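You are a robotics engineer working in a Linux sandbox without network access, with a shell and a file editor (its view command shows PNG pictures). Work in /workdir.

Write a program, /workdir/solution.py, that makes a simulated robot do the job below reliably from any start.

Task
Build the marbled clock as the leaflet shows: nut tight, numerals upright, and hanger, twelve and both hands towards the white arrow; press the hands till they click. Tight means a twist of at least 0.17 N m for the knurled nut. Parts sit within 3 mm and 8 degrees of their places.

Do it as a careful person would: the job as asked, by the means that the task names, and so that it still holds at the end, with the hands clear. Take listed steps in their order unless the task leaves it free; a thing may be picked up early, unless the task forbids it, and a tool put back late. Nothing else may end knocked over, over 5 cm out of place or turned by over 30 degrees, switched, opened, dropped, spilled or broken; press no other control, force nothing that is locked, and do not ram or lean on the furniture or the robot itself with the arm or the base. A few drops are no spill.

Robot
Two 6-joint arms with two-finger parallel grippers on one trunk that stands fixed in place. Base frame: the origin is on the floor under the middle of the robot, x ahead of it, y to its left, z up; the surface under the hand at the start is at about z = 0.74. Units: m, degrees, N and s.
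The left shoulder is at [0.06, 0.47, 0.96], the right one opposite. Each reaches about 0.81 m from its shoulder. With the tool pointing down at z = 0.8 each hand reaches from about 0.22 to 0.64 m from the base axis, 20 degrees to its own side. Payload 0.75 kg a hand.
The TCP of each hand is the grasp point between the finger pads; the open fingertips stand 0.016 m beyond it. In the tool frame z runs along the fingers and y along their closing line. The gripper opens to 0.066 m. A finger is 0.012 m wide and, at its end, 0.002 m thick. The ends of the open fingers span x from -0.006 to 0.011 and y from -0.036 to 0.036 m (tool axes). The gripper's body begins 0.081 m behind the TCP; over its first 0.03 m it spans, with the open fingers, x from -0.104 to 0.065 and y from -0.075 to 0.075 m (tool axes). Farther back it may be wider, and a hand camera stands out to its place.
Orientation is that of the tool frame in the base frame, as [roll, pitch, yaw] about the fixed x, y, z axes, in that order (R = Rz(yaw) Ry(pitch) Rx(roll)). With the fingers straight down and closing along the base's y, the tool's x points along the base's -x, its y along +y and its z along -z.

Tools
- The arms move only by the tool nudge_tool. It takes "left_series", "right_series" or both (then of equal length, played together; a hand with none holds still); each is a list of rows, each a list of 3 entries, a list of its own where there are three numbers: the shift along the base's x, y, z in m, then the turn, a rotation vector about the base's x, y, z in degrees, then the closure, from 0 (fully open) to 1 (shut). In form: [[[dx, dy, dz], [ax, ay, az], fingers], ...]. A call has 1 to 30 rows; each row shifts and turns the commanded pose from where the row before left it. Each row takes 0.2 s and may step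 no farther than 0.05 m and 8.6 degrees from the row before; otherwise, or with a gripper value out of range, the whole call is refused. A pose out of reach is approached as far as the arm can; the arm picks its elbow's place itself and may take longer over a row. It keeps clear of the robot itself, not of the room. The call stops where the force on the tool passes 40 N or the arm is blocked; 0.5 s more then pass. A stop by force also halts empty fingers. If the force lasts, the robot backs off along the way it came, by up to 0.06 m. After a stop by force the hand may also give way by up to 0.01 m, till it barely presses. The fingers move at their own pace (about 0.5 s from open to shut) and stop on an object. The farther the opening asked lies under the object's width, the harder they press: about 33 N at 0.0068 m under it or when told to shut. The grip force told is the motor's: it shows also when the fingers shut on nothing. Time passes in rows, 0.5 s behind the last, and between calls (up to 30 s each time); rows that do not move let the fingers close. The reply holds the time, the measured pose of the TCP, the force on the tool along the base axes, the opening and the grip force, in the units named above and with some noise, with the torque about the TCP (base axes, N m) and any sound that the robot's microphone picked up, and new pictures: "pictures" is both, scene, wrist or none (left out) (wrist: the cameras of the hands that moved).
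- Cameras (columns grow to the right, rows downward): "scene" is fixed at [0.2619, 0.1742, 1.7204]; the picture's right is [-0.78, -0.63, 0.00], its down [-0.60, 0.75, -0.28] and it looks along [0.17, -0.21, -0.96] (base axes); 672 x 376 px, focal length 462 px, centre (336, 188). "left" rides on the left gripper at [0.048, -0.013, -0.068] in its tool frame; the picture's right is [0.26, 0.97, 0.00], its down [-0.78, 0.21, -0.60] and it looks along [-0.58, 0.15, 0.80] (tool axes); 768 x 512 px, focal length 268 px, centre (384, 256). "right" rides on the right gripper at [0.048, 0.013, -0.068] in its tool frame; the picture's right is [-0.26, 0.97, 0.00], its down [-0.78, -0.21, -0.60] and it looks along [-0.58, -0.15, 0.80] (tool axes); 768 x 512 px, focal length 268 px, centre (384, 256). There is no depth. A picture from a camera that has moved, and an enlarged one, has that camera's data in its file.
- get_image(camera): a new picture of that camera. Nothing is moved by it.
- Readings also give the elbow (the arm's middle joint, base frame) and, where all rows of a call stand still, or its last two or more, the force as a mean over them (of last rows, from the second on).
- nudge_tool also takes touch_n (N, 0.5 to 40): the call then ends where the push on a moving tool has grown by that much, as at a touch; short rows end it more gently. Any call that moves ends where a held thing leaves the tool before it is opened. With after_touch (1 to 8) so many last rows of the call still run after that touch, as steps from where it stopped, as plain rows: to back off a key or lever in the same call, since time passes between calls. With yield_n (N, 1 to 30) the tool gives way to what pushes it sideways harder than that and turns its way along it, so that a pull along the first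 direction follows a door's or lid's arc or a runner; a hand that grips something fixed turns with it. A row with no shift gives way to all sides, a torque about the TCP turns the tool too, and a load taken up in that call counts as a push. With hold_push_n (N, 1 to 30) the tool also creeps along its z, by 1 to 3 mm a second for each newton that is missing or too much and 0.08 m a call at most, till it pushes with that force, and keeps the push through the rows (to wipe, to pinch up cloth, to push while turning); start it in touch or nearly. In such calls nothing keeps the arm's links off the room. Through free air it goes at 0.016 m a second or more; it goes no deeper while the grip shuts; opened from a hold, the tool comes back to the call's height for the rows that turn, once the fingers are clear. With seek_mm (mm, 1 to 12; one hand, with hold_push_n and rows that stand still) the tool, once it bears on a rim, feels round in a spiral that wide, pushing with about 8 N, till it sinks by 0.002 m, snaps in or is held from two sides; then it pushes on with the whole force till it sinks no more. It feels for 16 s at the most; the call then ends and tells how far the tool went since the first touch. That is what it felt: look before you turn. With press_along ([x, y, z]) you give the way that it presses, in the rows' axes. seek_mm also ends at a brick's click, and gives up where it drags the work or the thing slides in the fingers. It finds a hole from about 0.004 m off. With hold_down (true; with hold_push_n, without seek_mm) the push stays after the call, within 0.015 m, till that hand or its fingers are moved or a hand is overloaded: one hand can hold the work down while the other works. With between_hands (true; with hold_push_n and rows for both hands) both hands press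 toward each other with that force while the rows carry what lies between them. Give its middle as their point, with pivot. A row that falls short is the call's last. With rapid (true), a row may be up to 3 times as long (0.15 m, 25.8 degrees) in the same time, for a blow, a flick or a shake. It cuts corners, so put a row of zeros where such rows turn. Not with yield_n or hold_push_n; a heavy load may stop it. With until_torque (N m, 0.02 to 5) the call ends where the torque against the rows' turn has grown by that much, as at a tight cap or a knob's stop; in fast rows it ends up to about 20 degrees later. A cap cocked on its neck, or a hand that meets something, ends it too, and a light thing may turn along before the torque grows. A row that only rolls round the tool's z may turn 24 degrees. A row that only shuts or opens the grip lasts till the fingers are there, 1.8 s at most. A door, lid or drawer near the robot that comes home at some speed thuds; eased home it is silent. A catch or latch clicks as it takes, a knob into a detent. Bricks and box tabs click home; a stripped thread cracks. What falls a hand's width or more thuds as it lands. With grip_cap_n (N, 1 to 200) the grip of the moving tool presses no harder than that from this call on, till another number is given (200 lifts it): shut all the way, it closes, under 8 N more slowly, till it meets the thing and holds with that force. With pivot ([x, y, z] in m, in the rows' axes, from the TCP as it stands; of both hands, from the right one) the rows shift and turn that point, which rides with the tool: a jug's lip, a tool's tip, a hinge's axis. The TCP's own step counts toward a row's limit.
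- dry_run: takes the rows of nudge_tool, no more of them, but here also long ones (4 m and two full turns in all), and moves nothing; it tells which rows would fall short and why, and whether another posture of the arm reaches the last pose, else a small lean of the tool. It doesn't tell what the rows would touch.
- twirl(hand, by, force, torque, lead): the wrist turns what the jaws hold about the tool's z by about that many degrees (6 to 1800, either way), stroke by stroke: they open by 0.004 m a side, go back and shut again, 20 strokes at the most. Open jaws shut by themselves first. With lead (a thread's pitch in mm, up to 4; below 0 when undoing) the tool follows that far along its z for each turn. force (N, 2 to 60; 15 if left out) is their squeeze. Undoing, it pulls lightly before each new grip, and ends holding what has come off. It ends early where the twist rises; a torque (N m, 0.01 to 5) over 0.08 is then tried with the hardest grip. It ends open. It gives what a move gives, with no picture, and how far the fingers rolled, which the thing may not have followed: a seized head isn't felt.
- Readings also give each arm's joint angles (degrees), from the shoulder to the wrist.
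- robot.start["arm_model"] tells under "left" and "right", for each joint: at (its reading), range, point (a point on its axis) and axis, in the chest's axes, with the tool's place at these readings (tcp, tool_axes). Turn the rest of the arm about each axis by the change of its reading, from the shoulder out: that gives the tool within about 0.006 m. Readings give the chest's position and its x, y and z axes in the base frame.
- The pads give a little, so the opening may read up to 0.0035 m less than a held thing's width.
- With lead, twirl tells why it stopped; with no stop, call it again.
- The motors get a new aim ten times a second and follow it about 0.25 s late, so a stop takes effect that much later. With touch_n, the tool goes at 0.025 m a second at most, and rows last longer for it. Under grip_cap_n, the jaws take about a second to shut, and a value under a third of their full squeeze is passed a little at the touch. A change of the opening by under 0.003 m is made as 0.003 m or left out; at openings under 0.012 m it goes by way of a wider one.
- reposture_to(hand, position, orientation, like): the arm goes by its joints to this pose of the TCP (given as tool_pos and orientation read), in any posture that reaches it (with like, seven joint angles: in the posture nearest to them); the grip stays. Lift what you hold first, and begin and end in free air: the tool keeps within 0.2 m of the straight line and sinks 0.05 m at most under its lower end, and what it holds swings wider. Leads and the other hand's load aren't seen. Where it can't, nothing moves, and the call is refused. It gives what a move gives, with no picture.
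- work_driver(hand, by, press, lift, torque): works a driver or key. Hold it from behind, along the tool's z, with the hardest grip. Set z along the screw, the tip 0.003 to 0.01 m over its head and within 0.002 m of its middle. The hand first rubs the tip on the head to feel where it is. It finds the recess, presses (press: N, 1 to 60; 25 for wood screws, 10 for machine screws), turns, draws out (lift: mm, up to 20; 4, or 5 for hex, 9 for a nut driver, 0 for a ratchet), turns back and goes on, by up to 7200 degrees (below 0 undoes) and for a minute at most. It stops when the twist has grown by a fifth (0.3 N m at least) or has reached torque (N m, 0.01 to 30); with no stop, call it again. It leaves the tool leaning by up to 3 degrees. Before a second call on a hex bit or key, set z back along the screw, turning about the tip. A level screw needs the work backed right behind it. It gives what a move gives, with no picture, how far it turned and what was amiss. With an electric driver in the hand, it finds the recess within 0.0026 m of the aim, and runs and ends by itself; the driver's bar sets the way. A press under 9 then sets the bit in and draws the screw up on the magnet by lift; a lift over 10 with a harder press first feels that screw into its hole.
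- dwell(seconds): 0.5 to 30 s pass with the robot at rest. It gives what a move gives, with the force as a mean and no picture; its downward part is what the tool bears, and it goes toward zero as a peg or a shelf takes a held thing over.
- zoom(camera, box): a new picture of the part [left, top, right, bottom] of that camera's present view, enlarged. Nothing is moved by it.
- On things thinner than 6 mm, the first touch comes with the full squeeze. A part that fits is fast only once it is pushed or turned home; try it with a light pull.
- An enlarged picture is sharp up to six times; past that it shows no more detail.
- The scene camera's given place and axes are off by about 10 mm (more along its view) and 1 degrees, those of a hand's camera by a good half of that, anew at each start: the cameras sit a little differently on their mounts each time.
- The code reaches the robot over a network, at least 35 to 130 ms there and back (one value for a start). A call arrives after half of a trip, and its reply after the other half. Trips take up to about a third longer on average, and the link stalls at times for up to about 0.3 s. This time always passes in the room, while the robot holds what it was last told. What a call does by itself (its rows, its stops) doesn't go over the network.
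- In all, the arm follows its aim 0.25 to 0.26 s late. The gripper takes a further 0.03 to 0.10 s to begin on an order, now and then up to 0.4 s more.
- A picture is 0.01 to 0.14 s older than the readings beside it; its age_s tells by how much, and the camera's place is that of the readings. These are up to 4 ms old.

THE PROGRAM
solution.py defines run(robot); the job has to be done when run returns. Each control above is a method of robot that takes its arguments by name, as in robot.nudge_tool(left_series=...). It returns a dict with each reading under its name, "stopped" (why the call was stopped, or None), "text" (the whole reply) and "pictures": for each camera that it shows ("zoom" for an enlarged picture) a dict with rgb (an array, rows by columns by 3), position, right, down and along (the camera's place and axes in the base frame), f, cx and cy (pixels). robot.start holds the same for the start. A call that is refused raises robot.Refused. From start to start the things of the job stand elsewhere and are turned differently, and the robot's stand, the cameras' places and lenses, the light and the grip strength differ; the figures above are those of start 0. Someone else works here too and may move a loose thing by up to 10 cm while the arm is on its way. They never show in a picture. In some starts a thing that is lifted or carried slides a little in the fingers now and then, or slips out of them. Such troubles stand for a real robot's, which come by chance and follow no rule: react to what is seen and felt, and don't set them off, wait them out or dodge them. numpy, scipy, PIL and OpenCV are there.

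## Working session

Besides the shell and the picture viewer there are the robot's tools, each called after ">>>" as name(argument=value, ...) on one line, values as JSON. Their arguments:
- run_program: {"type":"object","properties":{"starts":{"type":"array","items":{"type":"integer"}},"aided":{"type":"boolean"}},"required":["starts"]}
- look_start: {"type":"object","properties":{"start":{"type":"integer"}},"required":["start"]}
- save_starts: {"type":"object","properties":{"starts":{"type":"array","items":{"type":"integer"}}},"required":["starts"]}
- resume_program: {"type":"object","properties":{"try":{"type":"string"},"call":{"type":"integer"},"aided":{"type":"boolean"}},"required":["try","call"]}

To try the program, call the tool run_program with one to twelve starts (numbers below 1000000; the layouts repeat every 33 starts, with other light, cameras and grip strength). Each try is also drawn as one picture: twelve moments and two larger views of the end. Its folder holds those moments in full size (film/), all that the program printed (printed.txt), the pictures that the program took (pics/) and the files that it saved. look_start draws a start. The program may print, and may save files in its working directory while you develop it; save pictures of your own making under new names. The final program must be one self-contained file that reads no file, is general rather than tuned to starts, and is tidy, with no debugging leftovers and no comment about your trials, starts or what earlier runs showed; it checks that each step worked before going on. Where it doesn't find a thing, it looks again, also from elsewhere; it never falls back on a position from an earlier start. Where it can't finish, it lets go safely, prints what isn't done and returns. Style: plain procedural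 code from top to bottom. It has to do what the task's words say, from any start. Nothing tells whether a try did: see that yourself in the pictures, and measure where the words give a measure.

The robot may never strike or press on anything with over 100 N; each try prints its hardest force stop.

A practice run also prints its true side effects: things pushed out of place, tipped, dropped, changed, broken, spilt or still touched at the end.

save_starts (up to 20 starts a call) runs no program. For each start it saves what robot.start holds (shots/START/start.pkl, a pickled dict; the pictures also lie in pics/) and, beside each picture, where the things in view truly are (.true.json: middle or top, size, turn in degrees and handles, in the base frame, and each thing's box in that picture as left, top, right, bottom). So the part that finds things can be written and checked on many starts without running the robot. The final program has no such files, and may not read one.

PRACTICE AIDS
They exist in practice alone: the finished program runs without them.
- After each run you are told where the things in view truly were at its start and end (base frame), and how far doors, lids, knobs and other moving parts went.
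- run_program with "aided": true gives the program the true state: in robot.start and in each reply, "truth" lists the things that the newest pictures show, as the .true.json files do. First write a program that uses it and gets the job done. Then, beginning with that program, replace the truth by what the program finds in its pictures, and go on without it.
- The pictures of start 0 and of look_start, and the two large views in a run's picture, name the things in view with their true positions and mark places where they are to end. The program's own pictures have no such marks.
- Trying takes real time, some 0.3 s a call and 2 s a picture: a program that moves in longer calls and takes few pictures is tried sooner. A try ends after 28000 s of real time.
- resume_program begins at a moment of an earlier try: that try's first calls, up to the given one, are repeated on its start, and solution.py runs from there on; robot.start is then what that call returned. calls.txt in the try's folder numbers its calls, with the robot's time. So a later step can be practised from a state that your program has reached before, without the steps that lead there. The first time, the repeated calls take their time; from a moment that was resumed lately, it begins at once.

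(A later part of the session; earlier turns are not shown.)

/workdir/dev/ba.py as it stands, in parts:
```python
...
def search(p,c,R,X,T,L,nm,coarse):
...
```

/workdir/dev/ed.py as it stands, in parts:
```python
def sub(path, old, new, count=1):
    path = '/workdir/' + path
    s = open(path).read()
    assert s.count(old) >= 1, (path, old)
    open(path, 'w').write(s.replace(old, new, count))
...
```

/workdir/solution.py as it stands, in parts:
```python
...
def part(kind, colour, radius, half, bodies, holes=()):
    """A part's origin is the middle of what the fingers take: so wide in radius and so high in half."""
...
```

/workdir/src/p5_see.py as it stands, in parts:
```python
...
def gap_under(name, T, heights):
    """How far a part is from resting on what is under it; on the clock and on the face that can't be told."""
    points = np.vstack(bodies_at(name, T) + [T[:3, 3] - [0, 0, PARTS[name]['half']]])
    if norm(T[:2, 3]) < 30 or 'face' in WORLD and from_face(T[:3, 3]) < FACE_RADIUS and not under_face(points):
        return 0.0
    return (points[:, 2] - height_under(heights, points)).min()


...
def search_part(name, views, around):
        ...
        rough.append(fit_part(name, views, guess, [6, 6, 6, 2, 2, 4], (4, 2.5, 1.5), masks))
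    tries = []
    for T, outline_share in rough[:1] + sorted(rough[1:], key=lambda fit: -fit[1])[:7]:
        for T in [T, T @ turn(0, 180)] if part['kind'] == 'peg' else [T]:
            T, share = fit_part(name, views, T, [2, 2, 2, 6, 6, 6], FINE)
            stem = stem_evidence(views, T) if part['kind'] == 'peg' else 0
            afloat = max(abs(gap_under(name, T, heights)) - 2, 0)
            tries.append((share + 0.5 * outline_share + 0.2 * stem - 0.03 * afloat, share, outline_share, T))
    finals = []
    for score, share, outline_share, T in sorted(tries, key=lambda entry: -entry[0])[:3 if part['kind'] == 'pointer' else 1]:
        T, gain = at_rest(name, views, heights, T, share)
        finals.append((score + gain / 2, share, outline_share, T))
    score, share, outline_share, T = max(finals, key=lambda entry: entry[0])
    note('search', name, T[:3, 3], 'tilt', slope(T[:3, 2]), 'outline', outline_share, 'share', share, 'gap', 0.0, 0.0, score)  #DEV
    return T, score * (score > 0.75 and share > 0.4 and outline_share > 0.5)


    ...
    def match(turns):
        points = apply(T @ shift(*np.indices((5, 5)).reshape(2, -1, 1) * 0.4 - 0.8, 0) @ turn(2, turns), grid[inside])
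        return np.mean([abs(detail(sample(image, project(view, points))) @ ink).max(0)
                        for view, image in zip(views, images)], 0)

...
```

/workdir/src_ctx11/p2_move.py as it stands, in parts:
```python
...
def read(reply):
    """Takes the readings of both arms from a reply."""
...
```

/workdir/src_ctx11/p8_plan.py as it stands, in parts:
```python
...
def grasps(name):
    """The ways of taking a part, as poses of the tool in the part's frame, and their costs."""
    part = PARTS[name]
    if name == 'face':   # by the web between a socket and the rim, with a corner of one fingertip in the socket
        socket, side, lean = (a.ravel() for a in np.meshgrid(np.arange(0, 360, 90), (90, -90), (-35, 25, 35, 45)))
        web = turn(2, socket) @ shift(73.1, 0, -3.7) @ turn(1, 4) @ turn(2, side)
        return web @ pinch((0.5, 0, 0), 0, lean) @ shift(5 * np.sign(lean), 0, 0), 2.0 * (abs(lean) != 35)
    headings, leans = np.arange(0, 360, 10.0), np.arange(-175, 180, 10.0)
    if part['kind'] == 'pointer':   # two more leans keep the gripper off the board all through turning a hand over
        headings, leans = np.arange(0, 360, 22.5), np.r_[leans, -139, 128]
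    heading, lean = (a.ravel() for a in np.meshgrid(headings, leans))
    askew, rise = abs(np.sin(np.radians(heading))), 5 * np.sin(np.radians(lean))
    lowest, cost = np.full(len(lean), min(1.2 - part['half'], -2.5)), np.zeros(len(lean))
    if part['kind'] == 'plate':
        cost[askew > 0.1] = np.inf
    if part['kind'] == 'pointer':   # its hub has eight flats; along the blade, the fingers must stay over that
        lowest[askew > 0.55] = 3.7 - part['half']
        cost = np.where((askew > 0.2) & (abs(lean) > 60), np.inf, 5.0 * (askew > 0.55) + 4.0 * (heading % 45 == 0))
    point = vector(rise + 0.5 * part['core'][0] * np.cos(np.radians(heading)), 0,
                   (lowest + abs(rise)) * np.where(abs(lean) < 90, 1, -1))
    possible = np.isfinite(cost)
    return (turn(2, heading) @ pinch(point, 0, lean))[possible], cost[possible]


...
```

```bash
cd /workdir && cat > /tmp/faces.py <<'EOF'
import glob,re,os,collections
for d in sorted(glob.glob('/workdir/runs/04[0-9]_start*')+glob.glob('/workdir/runs/05*_start*')):
    if not os.path.exists(d+'/notes.txt'): continue
    L=open(d+'/notes.txt').read().split('\n')
    for i,l in enumerate(L):
        m=re.match(r'\s*([\d.]+) picked face miss \[(.*?)\] opening ([\d.]+) q \[(.*?)\]',l)
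        if m:
            pl=[x for x in L[:i] if ' plan face' in x][-1]
            nxt=L[i+1:i+14]
            f=[x for x in nxt if ' face [' in x]
            g=[re.search(r'\[(.*?)\]',x)[1].split() for x in f[:2]]
            slip=any('left the tool' in x for x in nxt[:9])
            print(d.split('/')[-1][:3]+'_'+d.split('start')[-1].ljust(4),pl.split()[3][0],pl.split()[7][:5].rjust(5),m[3],' '.join('%5.1f'%float(x) for x in m[2].split()),'|',' '.join('%4.0f'%float(x) for x in m[4].split()[:3]),'|',' | '.join(' '.join('%5.1f'%float(v) for v in x[2:5]) for x in g),'SLIP'*slip)
EOF
python3 /tmp/faces.py
```

```text
041_1    l  0.58 13.0  -1.4   0.4   0.9 |   29   33  104 | 824.0   1.8  -4.2 | 826.0  -0.0   0.4 
041_2    l  0.58 12.9   0.8  -2.3   4.2 |   36   21  130 | 826.3  -6.7  -3.3 | 821.0   0.9   0.9 
041_20   l  0.58 13.0  -0.1  -0.8  -1.0 |   50   27  115 | 821.2  -0.3  -0.0 | 826.9   0.3   0.0 
041_22   l  0.58 13.0  -0.3  -2.2   1.7 |   47   17  138 | 822.4  -3.2  -2.1 | 824.3   0.4   0.5 
041_25   l  0.58 13.0  -1.4  -0.7  -0.2 |   37   20  129 | 823.1  -3.0  -1.9 | 823.9   0.7   0.3 
041_29   l  0.58 12.9   0.4  -2.5  -0.2 |   51   19  132 | 824.3  -2.9  -1.8 | 820.7   1.3   0.7 
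041_4    l  0.58 13.2  -0.6   0.6  -0.6 |   47   30  110 | 821.5   0.4  -0.5 | 826.0   0.3   0.1 
041_5    l  0.58 12.9   0.0   1.2  -0.6 |   37   20  131 | 823.7  -3.3  -1.6 | 823.8   0.4   0.6 
041_6    l  0.58 13.0   0.9  -1.8   2.5 |   40   21  129 | 820.5  -1.8  -1.0 | 822.5   0.8   0.4 
041_7    l  0.58 12.9  -1.2   0.3   1.6 |   44   24  122 | 822.5  -1.7  -1.6 | 819.7   1.0   0.5 
041_9    l  0.58 12.9   1.1  -2.8   3.0 |   35   20  131 | 820.3  -4.0  -2.1 | 821.4   0.3   0.7 
042_2    l  0.58 12.6   1.4  -1.4   4.3 |   36   21  130 | 825.4  -7.3  -3.8 | 820.6   0.9   1.0 
042_22   l  0.58 12.8   1.2  -2.8   4.7 |   46   17  138 | 789.6   0.7  -0.6 | 789.5   0.6  -0.7 SLIP
042_22   l  0.58 13.0  -0.4  -1.0   2.0 |   46   17  137 | 819.9  -1.9  -0.1 | 820.7   0.7   0.2 
043_0    l  0.58 12.7   1.3   0.1   0.8 |   50   28  113 | 823.3  -3.8  -1.5 | 823.0   0.7   0.2 
043_11   l  0.58 13.0  -0.5  -2.0   0.5 |   51   20  131 | 822.2  -2.8  -2.1 | 820.8   1.0   0.3 
043_13   l  0.58 13.0   0.4  -1.3  -1.3 |   43   15  139 | 824.1  -0.4  -0.2 | 823.9   0.6   0.4 
043_14   l  0.58 13.0  -1.1   0.2  -1.2 |   38   19  130 | 823.3  -1.2  -0.7 | 824.6   0.5   0.5 
043_16   l  0.58 13.0  -1.4   0.4   0.4 |   46   30  109 | 821.9   1.6  -0.2 | 825.4  -1.4   1.9 
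043_17   l  0.58 13.0  -1.5   1.4  -1.4 |   37   20  130 | 824.7  -2.4  -0.9 | 825.2   0.6   0.3 
043_21   l  0.58 13.0   0.0   0.5  -0.0 |   37   31  108 | 822.4   1.9   0.9 | 825.8  -0.7   0.1 
043_26   l  0.58 13.0   0.1  -0.4  -1.5 |   47   30  109 | 821.8   0.1   0.1 | 828.4   0.4   0.2 
043_27   l  0.62 12.9  -0.7   1.3  -0.5 |   25   21  127 | 823.3  -2.4  -0.6 | 827.1   0.4  -0.3 
043_31   l  0.58 13.0   0.1  -1.3  -1.1 |   50   20  131 | 823.4  -1.3  -1.9 | 821.9   1.1   0.6 
043_8    l  0.58 12.9   1.0  -1.5   0.7 |   40   26  118 | 822.6   3.4   1.6 | 826.9  -0.2   1.3 
043_9    l  0.58 12.9   2.5  -1.2   3.6 |   35   20  130 | 819.5  -3.1  -1.0 | 822.9   0.4   0.6 
044_10   l 34.69 12.8  -0.3  -1.0  -1.1 |   53   20  130 | 823.7  -0.5  -0.2 | 826.0   0.7   0.5 
044_12   l 35.52 13.0  -0.5   0.6  -2.4 |   45   23  124 | 823.4  -2.5  -1.4 | 827.1   0.9   0.7 
044_13   l 34.97 13.0  -0.4  -1.7   1.3 |   42   16  138 | 824.0  -2.2  -1.6 | 820.7   0.9   0.1 
044_15   l 35.62 12.9  -1.1   2.8  -1.8 |   50   19  131 | 823.9  -0.9  -0.3 | 823.1   0.6   0.5 
044_18   l 35.66 12.9  -0.2  -0.2  -1.2 |   39   20  130 | 823.5  -2.2  -0.7 | 825.1   0.5   0.1 
044_19   l 35.59 13.0  -1.1  -0.8  -0.4 |   51   20  130 | 822.9  -0.8  -0.9 | 823.3   0.9   0.2 
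044_21   l 35.43 13.0  -0.2  -0.5   0.1 |   37   31  108 | 822.6   2.0   1.0 | 827.0  -0.8   0.3 
044_23   l 35.02 13.1  -0.9  -2.0  -1.4 |   41   25  118 | 824.1   0.9   0.4 | 823.5  -0.5   0.4 
044_24   l 35.66 13.0  -0.8  -0.2  -2.3 |   38   27  115 | 820.6  -0.2   0.0 | 826.0   0.6   0.6 
044_26   l 35.21 12.9  -0.5  -0.2   0.4 |   47   30  109 | 823.1   2.0   1.3 | 825.9  -0.3   0.6 
044_3    l 35.17 12.7   1.6  -1.4   2.2 |   40   20  130 | 824.3  -5.8  -1.2 | 825.0   0.8  -0.1 
044_9    l 36.08 12.9  -1.7  -0.4  -1.9 |   35   20  130 | 822.1  -2.4  -1.2 | 824.8   0.7   0.8 
045_100  l 35.54 12.8  -0.6   0.3  -0.3 |   29   33  103 | 824.2   1.2  -3.0 | 826.0   0.2   0.1 
045_101  l 35.08 12.9  -0.3   2.1  -1.5 |   37   20  129 | 822.8  -0.2  -0.5 | 825.4   0.4   0.6 
045_103  l 35.92 12.8   1.3  -0.6  -1.0 |   48   30  110 | 822.2  -1.2   3.6 | 825.5  -0.5   0.8 
045_104  l 35.04 12.9   0.0   0.5  -1.0 |   37   19  131 | 824.9  -1.4  -0.4 | 826.5   0.8   0.8 
045_105  l 35.32 12.7   2.1  -0.8   3.9 |   40   21  130 | 824.1  -6.2  -2.8 | 821.6   0.8   0.5 
045_106  l 35.72 12.9  -1.0  -0.9   1.7 |   44   24  123 | 822.7  -5.1  -2.3 | 822.9   0.7   0.6 
045_119  l 35.22 12.9   1.1  -0.2   1.0 |   50   27  116 | 820.5  -2.8  -0.9 | 826.6   0.0   0.2 
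045_124  l 35.34 13.0  -0.8  -0.7  -1.4 |   38   20  129 | 822.5  -0.7  -0.3 | 824.6   0.5   0.6 
045_127  l 35.86 12.7   2.6  -1.9   3.9 |   40   21  130 | 825.3  -2.4  -0.6 | 816.9   0.5  -0.0 
045_129  l 35.56 12.9   0.6  -1.3   1.8 |   50   21  129 | 825.4  -5.0  -2.6 | 823.0   1.1   0.8 
045_13   l 34.98 13.0  -0.5   2.0  -0.5 |   43   16  138 | 825.0  -0.9   0.2 | 823.9   0.7   0.0 
045_131  l 34.52 12.8   1.9  -0.0   2.3 |   39   28  113 | 821.4   3.5  -2.9 | 790.0  -0.0   0.1 
045_131  l 34.84 12.9   0.3  -0.6   1.2 |   39   29  112 | 823.3  -2.0  -1.1 | 823.9   0.5   0.2 
046_105  l 35.47 12.7   1.4  -1.7   3.7 |   39   21  130 | 824.8  -6.3  -2.2 | 821.9   1.0  -0.0 
046_107  l 35.65 12.9   0.2  -0.8  -1.6 |   38   31  106 | 789.4   0.7  -0.4 | 789.4   0.8  -0.2 SLIP
046_107  l 35.26 12.9   0.0  -0.8  -1.3 |   40   25  119 | 822.8   0.9   0.3 | 824.2   0.7   0.6 
046_108  l 35.26 12.7   0.3   0.6   1.1 |   35   20  129 | 819.2  -3.6  -3.9 | 829.2   1.0   2.6 
046_109  l 35.22 12.9   2.5  -2.6   4.8 |   53   21  130 | 823.3  -3.1  -5.3 | 818.7  -0.6  -2.7 
046_110  l 35.23 12.9  -2.0   0.8  -1.1 |   51   20  130 | 823.4  -1.4  -0.8 | 823.0   0.9   0.4 
046_111  l 35.55 13.0  -0.6   0.1  -0.9 |   45   23  123 | 822.7  -3.0  -1.2 | 820.0   4.5   0.0 
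046_112  l 35.33 12.7   1.7  -4.1   5.0 |   43   16  138 | 824.5  -6.1  -2.3 | 820.8   0.7   0.1 
046_113  l 35.16 13.0   0.4  -0.3  -0.6 |   38   19  131 | 824.1  -1.4  -0.5 | 826.2   0.3  -0.1 
046_114  l 35.03 13.0  -0.3   1.4  -1.5 |   51   19  131 | 824.4  -0.5  -0.2 | 825.5   0.5   0.1 
046_115  l  35.0 13.0   0.6  -0.2   0.2 |   46   29  110 | 822.0   1.9   0.7 | 825.9   0.4   0.7 
046_116  l 35.68 12.7   1.0  -0.2  -0.3 |   37   20  131 | 824.5  -4.8  -1.9 | 824.7   0.5   0.6 
046_131  l 34.26 12.8  -0.9  -1.5  -1.8 |   39   28  113 | 821.9  -0.2   0.1 | 824.0   0.6   0.6 
048_13   l 35.06 12.8  -0.3  -0.2   2.8 |   43   16  138 | 826.0  -4.2  -1.9 | 822.5   0.7   0.5 
048_15   l 35.63 12.9  -0.6   0.4  -0.3 |   51   19  131 | 824.1  -1.4  -0.9 | 825.9   0.3   0.4 
048_17   l 35.44 13.0   1.4  -1.8   2.9 |   36   20  131 | 824.7  -6.0  -2.3 | 821.3   0.9   0.4 
048_18   l 35.72 12.9  -0.6  -3.6   2.9 |   39   21  130 | 825.7  -6.5  -2.5 | 820.2   0.8   0.1 
048_19   l 35.49 12.8  -0.0  -2.0   3.6 |   51   20  130 | 824.8  -5.3  -2.4 | 822.0   0.8   0.3 
048_2    l 35.41 12.9   1.0  -0.3   3.4 |   37   21  129 | 823.8  -7.4  -2.8 | 822.1   1.4   0.7 
048_23   l 34.89 12.9  -0.0  -1.0  -1.8 |   41   25  118 | 822.3   0.7   0.2 | 826.4  -1.2   1.3 
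048_29   l 35.54 12.9  -0.9   0.0   2.6 |   52   20  131 | 823.7  -4.7  -2.1 | 823.6   0.8   0.1 
048_3    l 35.23 12.7   3.8  -2.1   4.8 |   40   20  131 | 819.2  -3.5   0.1 | 821.0   0.9   0.3 
048_6    l 35.06 13.0   0.1   0.7  -0.6 |   40   20  128 | 823.9  -0.8  -0.6 | 825.6   0.4   0.3 
048_8    l 35.74 12.9   0.2  -0.3   0.3 |   38   32  106 | 821.3   2.4  -3.1 | 827.0   0.2   0.1 
048_9    l 36.28 12.9  -0.5  -0.4  -1.1 |   35   20  130 | 822.2  -2.1  -2.1 | 826.6   0.4   0.5 
049_200  l 35.19 13.0  -0.3   0.0   0.1 |   36   20  129 | 824.8  -3.3  -1.7 | 823.4   1.1   0.7 
049_202  l 35.88 12.9  -1.1   0.4   0.0 |   47   30  110 | 821.4   0.0   1.1 | 827.9  -0.5   0.5 
049_203  l  35.2 13.0  -1.0   1.5  -0.9 |   37   20  130 | 823.4  -1.1  -1.1 | 825.3   0.6   0.5 
049_204  l 35.04 12.7   1.5  -3.2   4.0 |   39   21  130 | 824.8  -6.4  -2.4 | 822.3   0.5   0.3 
049_205  l 35.41 12.5   2.2  -2.0   4.1 |   44   24  123 | 823.6  -5.7  -2.6 | 821.5   0.9   0.6 
049_207  l 34.97 12.9   1.3  -1.4   3.8 |   35   20  130 | 825.3  -5.6  -1.9 | 819.8   3.9   0.2 
049_209  l 35.24 12.9  -0.2  -0.7   2.4 |   51   20  130 | 827.1  -5.1  -2.1 | 822.6   1.0   0.4 
049_212  l 35.35 12.9  -0.9   0.8  -1.0 |   38   19  131 | 824.1  -1.0  -1.0 | 779.6  18.5  -0.8 SLIP
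049_212  l 14.86 0.0  -0.1   3.2  -6.9 |   56   44   77 | 782.0  12.1  -6.8 | 782.3  12.9  -7.0 
049_212  l 20.83 0.0  -0.6   2.1  -2.5 |   51   42   83 | 770.4  10.8 -11.2 | 782.8  -3.0  -1.8 
049_212  l 36.41 12.8  -0.8   0.7  -0.8 |   51   29  122 | 799.5   4.5  -0.6 | 824.2   0.9  -0.4 
049_218  l 35.55 13.0  -1.5   1.2  -2.1 |   50   27  116 | 822.4  -2.7  -0.8 | 826.7   0.4  -0.2 
049_220  l 35.44 12.8  -0.2  -0.3   2.6 |   46   17  138 | 824.9  -1.2  -1.4 | 822.6  -0.7  -0.3 
049_224  l 35.32 12.8   1.1  -0.2  -1.0 |   47   30  109 | 821.6  -1.7   0.8 | 826.9  -1.1   1.2 
049_229  l 34.95 13.0  -0.8   0.1  -1.3 |   50   20  130 | 823.0  -0.5  -0.2 | 822.5   0.7   0.6 
050_220  l 35.35 12.8   0.8  -0.6  -0.8 |   46   16  138 | 823.2  -2.4  -0.7 | 825.7   0.8   0.3 
050_232  l 35.14 13.0  -1.1   0.2  -0.2 |   31   26  117 | 821.6   1.2   0.1 | 829.4  -1.4   0.5 
050_233  l 34.99 12.9   0.3  -0.1   0.6 |   37   20  130 | 823.6  -0.8  -0.3 | 823.5   0.8   0.6 
050_236  l 34.72 12.9  -0.5   2.2  -2.4 |   37   19  131 | 821.8  -1.6  -0.2 | 827.8   0.3  -0.0 
050_237  l 35.54 12.8   0.5  -0.4   0.6 |   40   21  130 | 824.7  -3.8  -1.3 | 822.3   0.8   0.3 
050_238  l 35.64 13.0  -0.4   0.4  -0.9 |   44   23  123 | 821.1  -3.5  -1.1 | 826.1   0.1   0.5 
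050_239  l 35.65 13.0   0.2  -0.1  -0.5 |   40   25  118 | 821.7   0.5   1.3 | 827.8   0.1   0.2 
050_240  l  35.5 13.1  -0.4  -1.1  -0.2 |   35   20  130 | 789.5  -0.0  -0.7 | 789.5  -0.0  -0.7 SLIP
050_240  l 35.61 13.1  -0.8  -1.2  -1.6 |   34   19  131 | 818.6  -0.3  -0.9 | 827.5   0.1   0.1 
050_251  l 34.83 12.9   0.5   0.8  -0.5 |   49   27  116 | 820.7  -2.1  -0.8 | 817.2   3.8   0.2 
050_253  l 35.66 13.0  -2.0   1.0  -2.8 |   46   16  138 | 822.2  -1.3  -0.8 | 825.7   0.9   0.8 
050_286  l 35.08 12.8   0.8  -0.0  -1.1 |   47   16  138 | 823.5  -1.4  -0.7 | 784.5 -19.8   9.1 SLIP
050_286  l 54.62 0.0  -0.9  -0.2  -1.3 |   41   31  121 | 795.4  -5.9  17.1 | 793.6 -25.1  -6.9 
050_286  r  8.86 13.0  -0.6  -0.2  -0.6 |   62   59   44 | 821.9 -24.9  -6.9 | 791.9 -23.8   2.5 SLIP
050_286  l 58.36 12.8   0.9   0.2   0.6 |   50   29  127 | 824.9 -25.9   5.3 | 827.9  -0.3  -0.3 
050_319  l 35.08 12.9  -1.4   0.1  -1.6 |   46   16  137 | 822.1  -0.7   0.1 | 825.8   0.5   0.0 
```

```bash
cd /workdir && cat > /tmp/e2.py <<'EOF'
import sys; sys.path.insert(0,'dev')
from ed import *
sub('src/p8_plan.py', "lowest[askew > 0.55] = 3.7 - part['half']", "lowest[askew > 0.55] = -0.3")
sub('src/p5_see.py', """    finals = []
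    for score, share, outline_share, T in sorted(tries, key=lambda entry: -entry[0])[:3 if part['kind'] == 'pointer' else 1]:
""", """    tries.sort(key=lambda entry: -entry[0])
    finals = []
    for score, share, outline_share, T in tries[:3 if part['kind'] == 'pointer' else 1]:
""")
sub('src/p5_see.py', "'share', share, 'gap', 0.0, 0.0, score)", "'share', share, 'gap', gap_under(name, T, heights), 0.0, score)")
EOF
python3 /tmp/e2.py; ./final.sh /tmp/final_check.py; ./dev.sh; cat build.sh; wc -l solution.py
```

```text
unused top-level: []
undefined top z
undefined top xs
undefined top ys
undefined top x
undefined top y
undefined top i
undefined top p
undefined top a
undefined top name
key never indexed: _series; key never indexed: black; key never indexed: brass; key never indexed: green; key never indexed: hanger; key never indexed: hour; key never indexed: left; key never indexed: minute; key never indexed: nine; key never indexed: orange; key never indexed: peg; key never indexed: plate; key never indexed: pointer; key never indexed: red; key never indexed: ring; key never indexed: six; key never indexed: three; key never indexed: twelve; key never indexed: washer; key never indexed: wood; key never indexed: yellow; 
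2279 lines
#!/bin/bash
# usage: build.sh [experiment.py]   -> solution.py (development build)
cd /workdir
cat src/p[0-9]*.py src/dev_hooks.py $1 > solution.py
python3 -c "import ast;ast.parse(open('/workdir/solution.py').read())"
2445 solution.py
```

>>> run_program(starts=[338,371,404,437,352,385,336,337,332,350,334,347], aided=true)

```text
start 338: the program ran to its end; ended at 1410 s after 1034 calls; force stops 0; side effects: none; picture: runs/051_start338/film.png
truly, at the start (base frame, m): clock hanger middle [0.505, 0.015, 0.761], turned -90.0 degrees; rubber washer middle [0.505, -0.05, 0.761], turned 90.0 degrees; marbled clock face middle [0.4, 0.355, 0.786], turned -65.0 degrees; numeral twelve peg middle [0.268, 0.144, 0.76], turned 139.0 degrees; numeral three peg middle [0.32, 0.124, 0.76], turned 9.0 degrees; numeral six peg middle [0.492, 0.145, 0.76], turned 146.0 degrees; numeral nine peg middle [0.396, 0.227, 0.76], turned -107.0 degrees; knurled nut middle [0.308, -0.06, 0.756], turned 17.0 degrees; hour hand middle [0.29, 0.295, 0.756], turned -23.0 degrees; minute hand middle [0.56, -0.001, 0.757], turned 179.0 degrees; thin pin middle [0.286, 0.535, 0.774], turned 90.0 degrees; thick pin middle [0.324, 0.536, 0.774], turned 90.0 degrees; thick pin middle [0.365, 0.536, 0.774], turned 90.0 degrees; thin pin middle [0.366, 0.575, 0.774], turned 90.0 degrees; thick pin middle [0.284, 0.574, 0.774], turned 90.0 degrees; thin pin middle [0.405, 0.576, 0.774], turned 90.0 degrees
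truly, at the end (base frame, m): marbled clock face middle [0.4, 0.151, 0.778], turned -89.0 degrees; numeral twelve peg middle [0.461, 0.152, 0.783], turned -89.0 degrees; numeral three peg middle [0.4, 0.089, 0.783], turned -89.0 degrees; numeral six peg middle [0.338, 0.15, 0.783], turned -89.0 degrees; numeral nine peg middle [0.399, 0.213, 0.783], turned -90.0 degrees; knurled nut middle [0.4, 0.15, 0.786], turned 20.0 degrees; hour hand middle [0.412, 0.151, 0.797], turned -89.0 degrees; minute hand middle [0.421, 0.15, 0.808], turned -90.0 degrees; thick pin middle [0.365, 0.536, 0.774], turned 90.0 degrees; thin pin middle [0.405, 0.576, 0.774], turned 90.0 degrees; thick pin middle [0.324, 0.536, 0.774], turned 90.0 degrees; thin pin middle [0.286, 0.535, 0.774], turned 90.0 degrees; thick pin middle [0.284, 0.574, 0.774], turned 90.0 degrees; guide peg middle [0.324, 0.575, 0.765], turned 90.0 degrees; pin block middle [0.345, 0.555, 0.753], turned -90.0 degrees; clamp knob middle [0.485, 0.555, 0.749], turned 90.0 degrees
The clock is built.

start 371: the program ran to its end; ended at 1176 s after 919 calls; force stops 0; side effects: none; picture: runs/051_start371/film.png
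truly, at the start (base frame, m): clock hanger middle [0.505, 0.015, 0.761], turned -90.0 degrees; rubber washer middle [0.505, -0.05, 0.761], turned 90.0 degrees; marbled clock face middle [0.4, 0.355, 0.786], turned -65.0 degrees; numeral twelve peg middle [0.268, 0.144, 0.76], turned 139.0 degrees; numeral three peg middle [0.32, 0.124, 0.76], turned 9.0 degrees; numeral six peg middle [0.492, 0.145, 0.76], turned 146.0 degrees; numeral nine peg middle [0.396, 0.227, 0.76], turned -107.0 degrees; hour hand middle [0.29, 0.295, 0.756], turned -23.0 degrees; minute hand middle [0.56, -0.001, 0.757], turned 179.0 degrees; thick pin middle [0.365, 0.536, 0.774], turned 90.0 degrees; thin pin middle [0.286, 0.535, 0.774], turned 90.0 degrees; thick pin middle [0.324, 0.536, 0.774], turned 90.0 degrees; thin pin middle [0.366, 0.575, 0.774], turned 90.0 degrees; thin pin middle [0.405, 0.576, 0.774], turned 90.0 degrees; folded paint shirt middle [0.38, -0.285, 0.771], turned -89.0 degrees; thick pin middle [0.284, 0.574, 0.774], turned 90.0 degrees
truly, at the end (base frame, m): marbled clock face middle [0.4, 0.15, 0.778], turned -90.0 degrees; numeral twelve peg middle [0.462, 0.15, 0.783], turned -91.0 degrees; numeral three peg middle [0.4, 0.088, 0.783], turned -90.0 degrees; numeral six peg middle [0.338, 0.15, 0.783], turned -90.0 degrees; numeral nine peg middle [0.401, 0.212, 0.783], turned -90.0 degrees; knurled nut middle [0.4, 0.15, 0.786], turned 20.0 degrees; hour hand middle [0.412, 0.15, 0.797], turned -89.0 degrees; minute hand middle [0.421, 0.15, 0.808], turned -91.0 degrees; thick pin middle [0.365, 0.536, 0.774], turned 90.0 degrees; thick pin middle [0.324, 0.536, 0.774], turned 90.0 degrees; thick pin middle [0.284, 0.574, 0.774], turned 90.0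 degrees; pin block middle [0.345, 0.555, 0.753], turned -90.0 degrees; clamp knob middle [0.485, 0.555, 0.749], turned 90.0 degrees; folded paint shirt middle [0.38, -0.285, 0.771], turned -89.0 degrees; folded paint shirt middle [0.39, -0.28, 0.75], turned -91.0 degrees; comb bar middle [0.475, 0.83, 0.826], turned -90.0 degrees
The clock is built.

start 404: the program ran to its end; ended at 1413 s after 1039 calls; force stops 0; side effects: none; picture: runs/051_start404/film.png
truly, at the start (base frame, m): clock hanger middle [0.505, 0.015, 0.761], turned -90.0 degrees; rubber washer middle [0.505, -0.05, 0.761], turned 90.0 degrees; marbled clock face middle [0.4, 0.355, 0.786], turned -65.0 degrees; numeral twelve peg middle [0.268, 0.144, 0.76], turned 139.0 degrees; numeral three peg middle [0.32, 0.124, 0.76], turned 9.0 degrees; numeral six peg middle [0.492, 0.145, 0.76], turned 146.0 degrees; numeral nine peg middle [0.396, 0.227, 0.76], turned -108.0 degrees; knurled nut middle [0.308, -0.06, 0.756], turned 17.0 degrees; hour hand middle [0.29, 0.295, 0.756], turned -23.0 degrees; minute hand middle [0.56, -0.001, 0.757], turned 179.0 degrees; thick pin middle [0.365, 0.536, 0.774], turned 90.0 degrees; thick pin middle [0.324, 0.535, 0.774], turned 90.0 degrees; thin pin middle [0.405, 0.576, 0.774], turned 90.0 degrees; thin pin middle [0.366, 0.575, 0.774], turned 90.0 degrees; thin pin middle [0.286, 0.535, 0.774], turned 90.0 degrees; guide peg middle [0.324, 0.575, 0.765], turned 90.0 degrees
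truly, at the end (base frame, m): marbled clock face middle [0.4, 0.15, 0.778], turned -89.0 degrees; numeral twelve peg middle [0.461, 0.15, 0.783], turned -89.0 degrees; numeral three peg middle [0.401, 0.088, 0.783], turned -89.0 degrees; numeral six peg middle [0.338, 0.149, 0.783], turned -90.0 degrees; numeral nine peg middle [0.398, 0.211, 0.783], turned -90.0 degrees; knurled nut middle [0.4, 0.149, 0.786], turned 85.0 degrees; hour hand middle [0.412, 0.15, 0.797], turned -89.0 degrees; minute hand middle [0.421, 0.15, 0.808], turned -89.0 degrees; thick pin middle [0.365, 0.536, 0.774], turned 90.0 degrees; thin pin middle [0.366, 0.575, 0.774], turned 90.0 degrees; thick pin middle [0.324, 0.535, 0.774], turned 90.0 degrees; thin pin middle [0.286, 0.535, 0.774], turned 90.0 degrees; thick pin middle [0.285, 0.574, 0.774], turned 90.0 degrees; guide peg middle [0.324, 0.575, 0.765], turned 90.0 degrees; pin block middle [0.345, 0.555, 0.753], turned -90.0 degrees; clamp knob middle [0.485, 0.555, 0.749], turned 90.0 degrees
The clock is built.

start 437: the program ran to its end; ended at 1265 s after 923 calls; force stops 0; side effects: none; picture: runs/051_start437/film.png
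truly, at the start (base frame, m): clock hanger middle [0.505, 0.015, 0.761], turned -90.0 degrees; rubber washer middle [0.505, -0.05, 0.761], turned 90.0 degrees; marbled clock face middle [0.4, 0.355, 0.786], turned -65.0 degrees; numeral twelve peg middle [0.268, 0.144, 0.76], turned 139.0 degrees; numeral three peg middle [0.32, 0.124, 0.76], turned 9.0 degrees; numeral six peg middle [0.492, 0.145, 0.76], turned 146.0 degrees; numeral nine peg middle [0.396, 0.227, 0.76], turned -108.0 degrees; knurled nut middle [0.308, -0.06, 0.756], turned 17.0 degrees; hour hand middle [0.29, 0.295, 0.756], turned -23.0 degrees; minute hand middle [0.56, -0.001, 0.757], turned 179.0 degrees; clock movement middle [0.4, 0.15, 0.78], turned -90.0 degrees; green lesson board middle [0.4, 0.15, 0.761], turned -90.0 degrees; thin pin middle [0.286, 0.535, 0.774], turned 90.0 degrees; thick pin middle [0.324, 0.535, 0.774], turned 90.0 degrees; thick pin middle [0.365, 0.536, 0.774], turned 90.0 degrees; folded paint shirt middle [0.38, -0.285, 0.771], turned -89.0 degrees
truly, at the end (base frame, m): marbled clock face middle [0.401, 0.151, 0.778], turned -88.0 degrees; numeral twelve peg middle [0.462, 0.153, 0.783], turned -88.0 degrees; numeral three peg middle [0.403, 0.089, 0.783], turned -88.0 degrees; numeral six peg middle [0.339, 0.149, 0.783], turned -89.0 degrees; numeral nine peg middle [0.399, 0.212, 0.783], turned -88.0 degrees; knurled nut middle [0.4, 0.15, 0.786], turned 86.0 degrees; hour hand middle [0.412, 0.15, 0.797], turned -90.0 degrees; minute hand middle [0.421, 0.15, 0.808], turned -89.0 degrees; thick pin middle [0.365, 0.536, 0.774], turned 90.0 degrees; thick pin middle [0.324, 0.535, 0.774], turned 90.0 degrees; pin block middle [0.345, 0.555,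 0.753], turned -90.0 degrees; clamp knob middle [0.485, 0.555, 0.749], turned 90.0 degrees; folded paint shirt middle [0.38, -0.285, 0.771], turned -89.0 degrees; folded paint shirt middle [0.39, -0.281, 0.75], turned -91.0 degrees; comb bar middle [0.475, 0.83, 0.826], turned -90.0 degrees; cork strip middle [0.358, 0.83, 0.754], turned -90.0 degrees
The clock is built.

start 352: the program ran to its end; ended at 1327 s after 958 calls; force stops 0; side effects: none; picture: runs/051_start352/film.png
truly, at the start (base frame, m): clock hanger middle [0.505, -0.085, 0.761], turned -90.0 degrees; rubber washer middle [0.505, -0.15, 0.761], turned 90.0 degrees; marbled clock face middle [0.4, 0.255, 0.786], turned -65.0 degrees; numeral twelve peg middle [0.372, 0.159, 0.76], turned 151.0 degrees; numeral three peg middle [0.453, 0.16, 0.76], turned -128.0 degrees; numeral six peg middle [0.3, 0.069, 0.76], turned -132.0 degrees; numeral nine peg middle [0.282, -0.125, 0.76], turned 36.0 degrees; knurled nut middle [0.503, -0.238, 0.756], turned -89.0 degrees; hour hand middle [0.575, 0.076, 0.747], turned -109.0 degrees; minute hand middle [0.518, 0.066, 0.757], turned -163.0 degrees; thick pin middle [0.365, 0.436, 0.774], turned 90.0 degrees; thick pin middle [0.324, 0.435, 0.774], turned 90.0 degrees; thin pin middle [0.286, 0.435, 0.774], turned 90.0 degrees; thin pin middle [0.366, 0.475, 0.774], turned 90.0 degrees; clock movement middle [0.4, 0.05, 0.78], turned -90.0 degrees; thin pin middle [0.405, 0.476, 0.774], turned 90.0 degrees
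truly, at the end (base frame, m): marbled clock face middle [0.4, 0.049, 0.778], turned -90.0 degrees; numeral twelve peg middle [0.462, 0.049, 0.783], turned -90.0 degrees; numeral three peg middle [0.401, -0.013, 0.783], turned -90.0 degrees; numeral six peg middle [0.339, 0.048, 0.783], turned -90.0 degrees; numeral nine peg middle [0.4, 0.111, 0.783], turned -89.0 degrees; knurled nut middle [0.4, 0.049, 0.786], turned -14.0 degrees; hour hand middle [0.412, 0.049, 0.797], turned -90.0 degrees; minute hand middle [0.421, 0.05, 0.808], turned -89.0 degrees; thin pin middle [0.405, 0.476, 0.774], turned 90.0 degrees; thin pin middle [0.366, 0.475, 0.774], turned 90.0 degrees; thick pin middle [0.365, 0.436, 0.774], turned 90.0 degrees; thick pin middle [0.324, 0.435, 0.774], turned 90.0 degrees; guide peg middle [0.324, 0.475, 0.765], turned 90.0 degrees; thin pin middle [0.286, 0.435, 0.774], turned 90.0 degrees; thick pin middle [0.285, 0.474, 0.774], turned 90.0 degrees; pin block middle [0.345, 0.455, 0.753], turned -90.0 degrees
The clock is built.

start 385: the program ran to its end; ended at 1360 s after 967 calls; force stops 0; side effects: none; picture: runs/051_start385/film.png
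truly, at the start (base frame, m): clock hanger middle [0.505, -0.085, 0.761], turned -90.0 degrees; rubber washer middle [0.505, -0.15, 0.761], turned 90.0 degrees; marbled clock face middle [0.4, 0.255, 0.786], turned -65.0 degrees; numeral twelve peg middle [0.372, 0.159, 0.76], turned 151.0 degrees; numeral three peg middle [0.453, 0.16, 0.76], turned -128.0 degrees; numeral six peg middle [0.3, 0.069, 0.76], turned -132.0 degrees; numeral nine peg middle [0.282, -0.125, 0.76], turned 36.0 degrees; knurled nut middle [0.503, -0.238, 0.756], turned -89.0 degrees; hour hand middle [0.575, 0.076, 0.747], turned -109.0 degrees; minute hand middle [0.518, 0.066, 0.757], turned -163.0 degrees; thin pin middle [0.286, 0.435, 0.774], turned 90.0 degrees; thick pin middle [0.324, 0.436, 0.774], turned 90.0 degrees; thick pin middle [0.365, 0.436, 0.774], turned 90.0 degrees; clock movement middle [0.4, 0.05, 0.78], turned -90.0 degrees; green lesson board middle [0.4, 0.05, 0.761], turned -90.0 degrees; thin pin middle [0.366, 0.475, 0.774], turned 90.0 degrees
truly, at the end (base frame, m): marbled clock face middle [0.401, 0.049, 0.778], turned -88.0 degrees; numeral twelve peg middle [0.462, 0.051, 0.783], turned -88.0 degrees; numeral three peg middle [0.403, -0.013, 0.783], turned -88.0 degrees; numeral six peg middle [0.339, 0.047, 0.783], turned -88.0 degrees; numeral nine peg middle [0.398, 0.11, 0.783], turned -88.0 degrees; knurled nut middle [0.401, 0.049, 0.786], turned -104.0 degrees; hour hand middle [0.413, 0.049, 0.797], turned -90.0 degrees; minute hand middle [0.422, 0.05, 0.808], turned -89.0 degrees; thin pin middle [0.405, 0.476, 0.774], turned 90.0 degrees; thick pin middle [0.365, 0.436, 0.774], turned 90.0 degrees; thick pin middle [0.324, 0.436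, 0.774], turned 90.0 degrees; thick pin middle [0.285, 0.474, 0.774], turned 90.0 degrees; thin pin middle [0.286, 0.435, 0.774], turned 90.0 degrees; pin block middle [0.345, 0.455, 0.753], turned -90.0 degrees; folded paint shirt middle [0.38, -0.385, 0.771], turned -89.0 degrees; clamp knob middle [0.485, 0.455, 0.749], turned 90.0 degrees
The clock is built.

start 336: the program ran to its end; ended at 1319 s after 963 calls; force stops 0; side effects: none; picture: runs/051_start336/film.png
truly, at the start (base frame, m): clock hanger middle [0.555, -0.085, 0.761], turned -90.0 degrees; rubber washer middle [0.555, -0.15, 0.761], turned 90.0 degrees; marbled clock face middle [0.45, 0.255, 0.786], turned -65.0 degrees; numeral twelve peg middle [0.368, 0.064, 0.76], turned -75.0 degrees; numeral three peg middle [0.312, 0.169, 0.76], turned -139.0 degrees; numeral six peg middle [0.577, 0.041, 0.76], turned 154.0 degrees; numeral nine peg middle [0.335, -0.043, 0.76], turned -83.0 degrees; knurled nut middle [0.387, -0.133, 0.756], turned 135.0 degrees; hour hand middle [0.617, 0.119, 0.747], turned -91.0 degrees; minute hand middle [0.421, -0.052, 0.757], turned 99.0 degrees; clock movement middle [0.45, 0.05, 0.78], turned -90.0 degrees; green lesson board middle [0.45, 0.05, 0.761], turned -90.0 degrees; thin pin middle [0.336, 0.435, 0.774], turned 90.0 degrees; thick pin middle [0.374, 0.436, 0.774], turned 90.0 degrees; thick pin middle [0.415, 0.436, 0.774], turned 90.0 degrees; thin pin middle [0.416, 0.475, 0.774], turned 90.0 degrees
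truly, at the end (base frame, m): marbled clock face middle [0.45, 0.05, 0.778], turned -89.0 degrees; numeral twelve peg middle [0.512, 0.051, 0.783], turned -89.0 degrees; numeral three peg middle [0.451, -0.012, 0.783], turned -89.0 degrees; numeral six peg middle [0.389, 0.049, 0.783], turned -89.0 degrees; numeral nine peg middle [0.449, 0.112, 0.783], turned -89.0 degrees; knurled nut middle [0.45, 0.05, 0.786], turned 175.0 degrees; hour hand middle [0.462, 0.05, 0.797], turned -88.0 degrees; minute hand middle [0.471, 0.05, 0.808], turned -88.0 degrees; thin pin middle [0.416, 0.475, 0.774], turned 90.0 degrees; thin pin middle [0.455, 0.476, 0.774], turned 90.0 degrees; thick pin middle [0.335, 0.474, 0.774], turned 90.0 degrees; thin pin middle [0.336, 0.435, 0.774], turned 90.0 degrees; thick pin middle [0.374, 0.436, 0.774], turned 90.0 degrees; thick pin middle [0.415, 0.436, 0.774], turned 90.0 degrees; pin block middle [0.395, 0.455, 0.753], turned -90.0 degrees; folded paint shirt middle [0.43, -0.385, 0.771], turned -89.0 degrees
The clock is built.

start 337: the program ran to its end; ended at 1509 s after 1107 calls; force stops 0; side effects: none; picture: runs/051_start337/film.png
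truly, at the start (base frame, m): clock hanger middle [0.555, -0.135, 0.761], turned -90.0 degrees; rubber washer middle [0.555, -0.2, 0.761], turned 90.0 degrees; marbled clock face middle [0.45, 0.205, 0.786], turned -65.0 degrees; numeral twelve peg middle [0.327, -0.268, 0.76], turned -71.0 degrees; numeral three peg middle [0.385, 0.021, 0.76], turned -5.0 degrees; numeral six peg middle [0.52, -0.048, 0.76], turned -19.0 degrees; numeral nine peg middle [0.44, 0.099, 0.76], turned -62.0 degrees; knurled nut middle [0.559, 0.042, 0.756], turned -52.0 degrees; hour hand middle [0.341, 0.104, 0.756], turned 65.0 degrees; minute hand middle [0.626, -0.21, 0.746], turned -92.0 degrees; clock movement middle [0.45, 0.0, 0.78], turned -90.0 degrees; green lesson board middle [0.45, 0.0, 0.761], turned -90.0 degrees; folded paint shirt middle [0.43, -0.435, 0.771], turned -89.0 degrees; folded paint shirt middle [0.44, -0.43, 0.75], turned -91.0 degrees; thin pin middle [0.336, 0.385, 0.774], turned 90.0 degrees; thick pin middle [0.374, 0.386, 0.774], turned 90.0 degrees
truly, at the end (base frame, m): marbled clock face middle [0.451, -0.002, 0.778], turned -90.0 degrees; numeral twelve peg middle [0.512, -0.002, 0.783], turned -90.0 degrees; numeral three peg middle [0.45, -0.063, 0.783], turned -91.0 degrees; numeral six peg middle [0.389, -0.001, 0.783], turned -90.0 degrees; numeral nine peg middle [0.451, 0.06, 0.783], turned -90.0 degrees; knurled nut middle [0.45, -0.001, 0.786], turned -74.0 degrees; hour hand middle [0.462, -0.001, 0.797], turned -90.0 degrees; minute hand middle [0.471, -0.001, 0.808], turned -91.0 degrees; thick pin middle [0.335, 0.424, 0.774], turned 90.0 degrees; thin pin middle [0.336, 0.385, 0.774], turned 90.0 degrees; thick pin middle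 [0.374, 0.386, 0.774], turned 90.0 degrees; folded paint shirt middle [0.43, -0.435, 0.771], turned -89.0 degrees; thick pin middle [0.415, 0.386, 0.774], turned 90.0 degrees; folded paint shirt middle [0.44, -0.43, 0.75], turned -91.0 degrees; pin block middle [0.395, 0.405, 0.753], turned -90.0 degrees; comb bar middle [0.525, 0.68, 0.826], turned -90.0 degrees
The clock is built.

start 332: the program ran to its end; ended at 1449 s after 1121 calls; force stops 0; side effects: none; picture: runs/051_start332/film.png
truly, at the start (base frame, m): clock hanger middle [0.555, -0.085, 0.761], turned -90.0 degrees; rubber washer middle [0.555, -0.15, 0.761], turned 90.0 degrees; marbled clock face middle [0.45, 0.255, 0.786], turned -65.0 degrees; numeral twelve peg middle [0.422, 0.133, 0.76], turned 144.0 degrees; numeral three peg middle [0.444, -0.028, 0.76], turned -34.0 degrees; numeral six peg middle [0.541, -0.233, 0.76], turned 112.0 degrees; numeral nine peg middle [0.365, -0.117, 0.76], turned -4.0 degrees; knurled nut middle [0.324, -0.054, 0.756], turned 29.0 degrees; hour hand middle [0.427, -0.194, 0.756], turned -24.0 degrees; minute hand middle [0.63, -0.164, 0.745], turned -8.0 degrees; clock movement middle [0.45, 0.05, 0.78], turned -90.0 degrees; green lesson board middle [0.45, 0.05, 0.761], turned -90.0 degrees; folded paint shirt middle [0.43, -0.385, 0.771], turned -89.0 degrees; folded paint shirt middle [0.44, -0.381, 0.75], turned -91.0 degrees; thin pin middle [0.336, 0.435, 0.774], turned 90.0 degrees; thick pin middle [0.374, 0.435, 0.774], turned 90.0 degrees
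truly, at the end (base frame, m): marbled clock face middle [0.451, 0.048, 0.778], turned -91.0 degrees; numeral twelve peg middle [0.512, 0.046, 0.783], turned -91.0 degrees; numeral three peg middle [0.449, -0.014, 0.783], turned -93.0 degrees; numeral six peg middle [0.389, 0.05, 0.783], turned -91.0 degrees; numeral nine peg middle [0.452, 0.11, 0.783], turned -93.0 degrees; knurled nut middle [0.45, 0.048, 0.786], turned 24.0 degrees; hour hand middle [0.462, 0.048, 0.797], turned -91.0 degrees; minute hand middle [0.471, 0.048, 0.808], turned -90.0 degrees; thin pin middle [0.455, 0.476, 0.774], turned 90.0 degrees; thick pin middle [0.335, 0.474, 0.774], turned 90.0 degrees; thin pin middle [0.336, 0.435, 0.774], turned 90.0 degrees; thick pin middle [0.374, 0.435, 0.774], turned 90.0 degrees; thick pin middle [0.415, 0.436, 0.774], turned 90.0 degrees; guide peg middle [0.374, 0.475, 0.765], turned 90.0 degrees; pin block middle [0.395, 0.455, 0.753], turned -90.0 degrees; folded paint shirt middle [0.43, -0.385, 0.771], turned -89.0 degrees
The clock is built.

start 350: the program ran to its end; ended at 1196 s after 939 calls; force stops 0; side effects: none; picture: runs/051_start350/film.png
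truly, at the start (base frame, m): clock hanger middle [0.555, -0.185, 0.761], turned -90.0 degrees; rubber washer middle [0.555, -0.25, 0.761], turned 90.0 degrees; marbled clock face middle [0.45, 0.155, 0.786], turned -65.0 degrees; numeral twelve peg middle [0.291, -0.131, 0.76], turned 179.0 degrees; numeral three peg middle [0.422, -0.307, 0.76], turned -117.0 degrees; numeral six peg middle [0.261, -0.187, 0.751], turned 158.0 degrees; numeral nine peg middle [0.337, -0.021, 0.76], turned -159.0 degrees; knurled nut middle [0.373, -0.184, 0.756], turned -127.0 degrees; hour hand middle [0.638, -0.147, 0.744], turned 160.0 degrees; minute hand middle [0.312, -0.251, 0.757], turned 117.0 degrees; clock movement middle [0.45, -0.05, 0.78], turned -90.0 degrees; green lesson board middle [0.45, -0.05, 0.761], turned -90.0 degrees; folded paint shirt middle [0.43, -0.485, 0.771], turned -89.0 degrees; folded paint shirt middle [0.44, -0.481, 0.75], turned -91.0 degrees; thin pin middle [0.336, 0.335, 0.774], turned 90.0 degrees; thick pin middle [0.374, 0.335, 0.774], turned 90.0 degrees
truly, at the end (base frame, m): marbled clock face middle [0.45, -0.05, 0.778], turned -91.0 degrees; numeral twelve peg middle [0.512, -0.051, 0.783], turned -90.0 degrees; numeral three peg middle [0.449, -0.111, 0.783], turned -91.0 degrees; numeral six peg middle [0.388, -0.048, 0.783], turned -91.0 degrees; numeral nine peg middle [0.451, 0.012, 0.783], turned -91.0 degrees; knurled nut middle [0.45, -0.049, 0.786], turned -120.0 degrees; hour hand middle [0.462, -0.05, 0.797], turned -91.0 degrees; minute hand middle [0.471, -0.05, 0.808], turned -91.0 degrees; folded paint shirt middle [0.43, -0.485, 0.771], turned -89.0 degrees; thin pin middle [0.416, 0.375, 0.774], turned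 90.0 degrees; thin pin middle [0.455, 0.376, 0.774], turned 90.0 degrees; thick pin middle [0.335, 0.374, 0.774], turned 90.0 degrees; folded paint shirt middle [0.44, -0.481, 0.75], turned -91.0 degrees; guide peg middle [0.374, 0.375, 0.765], turned 90.0 degrees; comb bar middle [0.525, 0.63, 0.826], turned -90.0 degrees; thin pin middle [0.336, 0.335, 0.774], turned 90.0 degrees
The clock is built.

start 334: the program ran to its end; ended at 1245 s after 918 calls; force stops 0; side effects: none; picture: runs/051_start334/film.png
truly, at the start (base frame, m): clock hanger middle [0.505, -0.035, 0.761], turned -90.0 degrees; rubber washer middle [0.505, -0.1, 0.761], turned 90.0 degrees; marbled clock face middle [0.4, 0.305, 0.786], turned -65.0 degrees; numeral twelve peg middle [0.471, 0.192, 0.76], turned 140.0 degrees; numeral three peg middle [0.573, -0.192, 0.748], turned 73.0 degrees; numeral six peg middle [0.305, 0.103, 0.76], turned -120.0 degrees; numeral nine peg middle [0.554, 0.067, 0.76], turned -74.0 degrees; knurled nut middle [0.31, -0.164, 0.756], turned -160.0 degrees; hour hand middle [0.575, -0.041, 0.744], turned -157.0 degrees; minute hand middle [0.27, 0.201, 0.757], turned 20.0 degrees; clock movement middle [0.4, 0.1, 0.78], turned -90.0 degrees; green lesson board middle [0.4, 0.1, 0.761], turned -90.0 degrees; folded paint shirt middle [0.38, -0.335, 0.771], turned -89.0 degrees; folded paint shirt middle [0.39, -0.331, 0.75], turned -91.0 degrees; thick pin middle [0.365, 0.486, 0.774], turned 90.0 degrees; thick pin middle [0.324, 0.485, 0.774], turned 90.0 degrees
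truly, at the end (base frame, m): marbled clock face middle [0.401, 0.098, 0.778], turned -91.0 degrees; numeral twelve peg middle [0.462, 0.098, 0.783], turned -91.0 degrees; numeral three peg middle [0.4, 0.037, 0.783], turned -90.0 degrees; numeral six peg middle [0.339, 0.099, 0.783], turned -91.0 degrees; numeral nine peg middle [0.401, 0.16, 0.783], turned -91.0 degrees; knurled nut middle [0.4, 0.099, 0.786], turned -98.0 degrees; hour hand middle [0.412, 0.099, 0.797], turned -90.0 degrees; minute hand middle [0.421, 0.099, 0.808], turned -90.0 degrees; thin pin middle [0.405, 0.526, 0.774], turned 90.0 degrees; thin pin middle [0.366, 0.525, 0.774], turned 90.0 degrees; thick pin middle [0.365, 0.486, 0.774], turned 90.0 degrees; thick pin middle [0.324, 0.485, 0.774], turned 90.0 degrees; thin pin middle [0.286, 0.485, 0.774], turned 90.0 degrees; thick pin middle [0.285, 0.524, 0.774], turned 90.0 degrees; pin block middle [0.345, 0.505, 0.753], turned -90.0 degrees; clamp knob middle [0.485, 0.505, 0.749], turned 90.0 degrees
The clock is built.

start 347: the program ran to its end; ended at 1458 s after 1001 calls; force stops 0; side effects: none; picture: runs/051_start347/film.png
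truly, at the start (base frame, m): clock hanger middle [0.555, -0.085, 0.761], turned -90.0 degrees; rubber washer middle [0.555, -0.15, 0.761], turned 90.0 degrees; marbled clock face middle [0.45, 0.255, 0.786], turned -65.0 degrees; numeral twelve peg middle [0.355, -0.137, 0.76], turned 152.0 degrees; numeral three peg middle [0.385, 0.091, 0.76], turned -157.0 degrees; numeral six peg middle [0.624, -0.057, 0.748], turned -149.0 degrees; numeral nine peg middle [0.432, -0.192, 0.76], turned 132.0 degrees; knurled nut middle [0.606, -0.004, 0.756], turned 85.0 degrees; hour hand middle [0.385, 0.161, 0.756], turned 35.0 degrees; minute hand middle [0.364, 0.016, 0.757], turned 143.0 degrees; clock movement middle [0.45, 0.05, 0.78], turned -90.0 degrees; green lesson board middle [0.45, 0.05, 0.761], turned -90.0 degrees; thin pin middle [0.336, 0.435, 0.774], turned 90.0 degrees; thick pin middle [0.374, 0.436, 0.774], turned 90.0 degrees; thick pin middle [0.415, 0.436, 0.774], turned 90.0 degrees; folded paint shirt middle [0.43, -0.385, 0.771], turned -89.0 degrees
truly, at the end (base frame, m): marbled clock face middle [0.451, 0.05, 0.778], turned -90.0 degrees; numeral twelve peg middle [0.513, 0.05, 0.783], turned -90.0 degrees; numeral three peg middle [0.45, -0.012, 0.783], turned -90.0 degrees; numeral six peg middle [0.389, 0.051, 0.783], turned -91.0 degrees; numeral nine peg middle [0.452, 0.112, 0.783], turned -91.0 degrees; knurled nut middle [0.45, 0.05, 0.786], turned 43.0 degrees; hour hand middle [0.462, 0.05, 0.797], turned -90.0 degrees; minute hand middle [0.471, 0.05, 0.808], turned -91.0 degrees; thin pin middle [0.416, 0.475, 0.774], turned 90.0 degrees; thin pin middle [0.455, 0.476, 0.774], turned 90.0 degrees; thick pin middle [0.335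, 0.474, 0.774], turned 90.0 degrees; thin pin middle [0.336, 0.435, 0.774], turned 90.0 degrees; thick pin middle [0.374, 0.436, 0.774], turned 90.0 degrees; thick pin middle [0.415, 0.436, 0.774], turned 90.0 degrees; guide peg middle [0.374, 0.475, 0.765], turned 90.0 degrees; pin block middle [0.395, 0.455, 0.753], turned -90.0 degrees
The clock is built.
```

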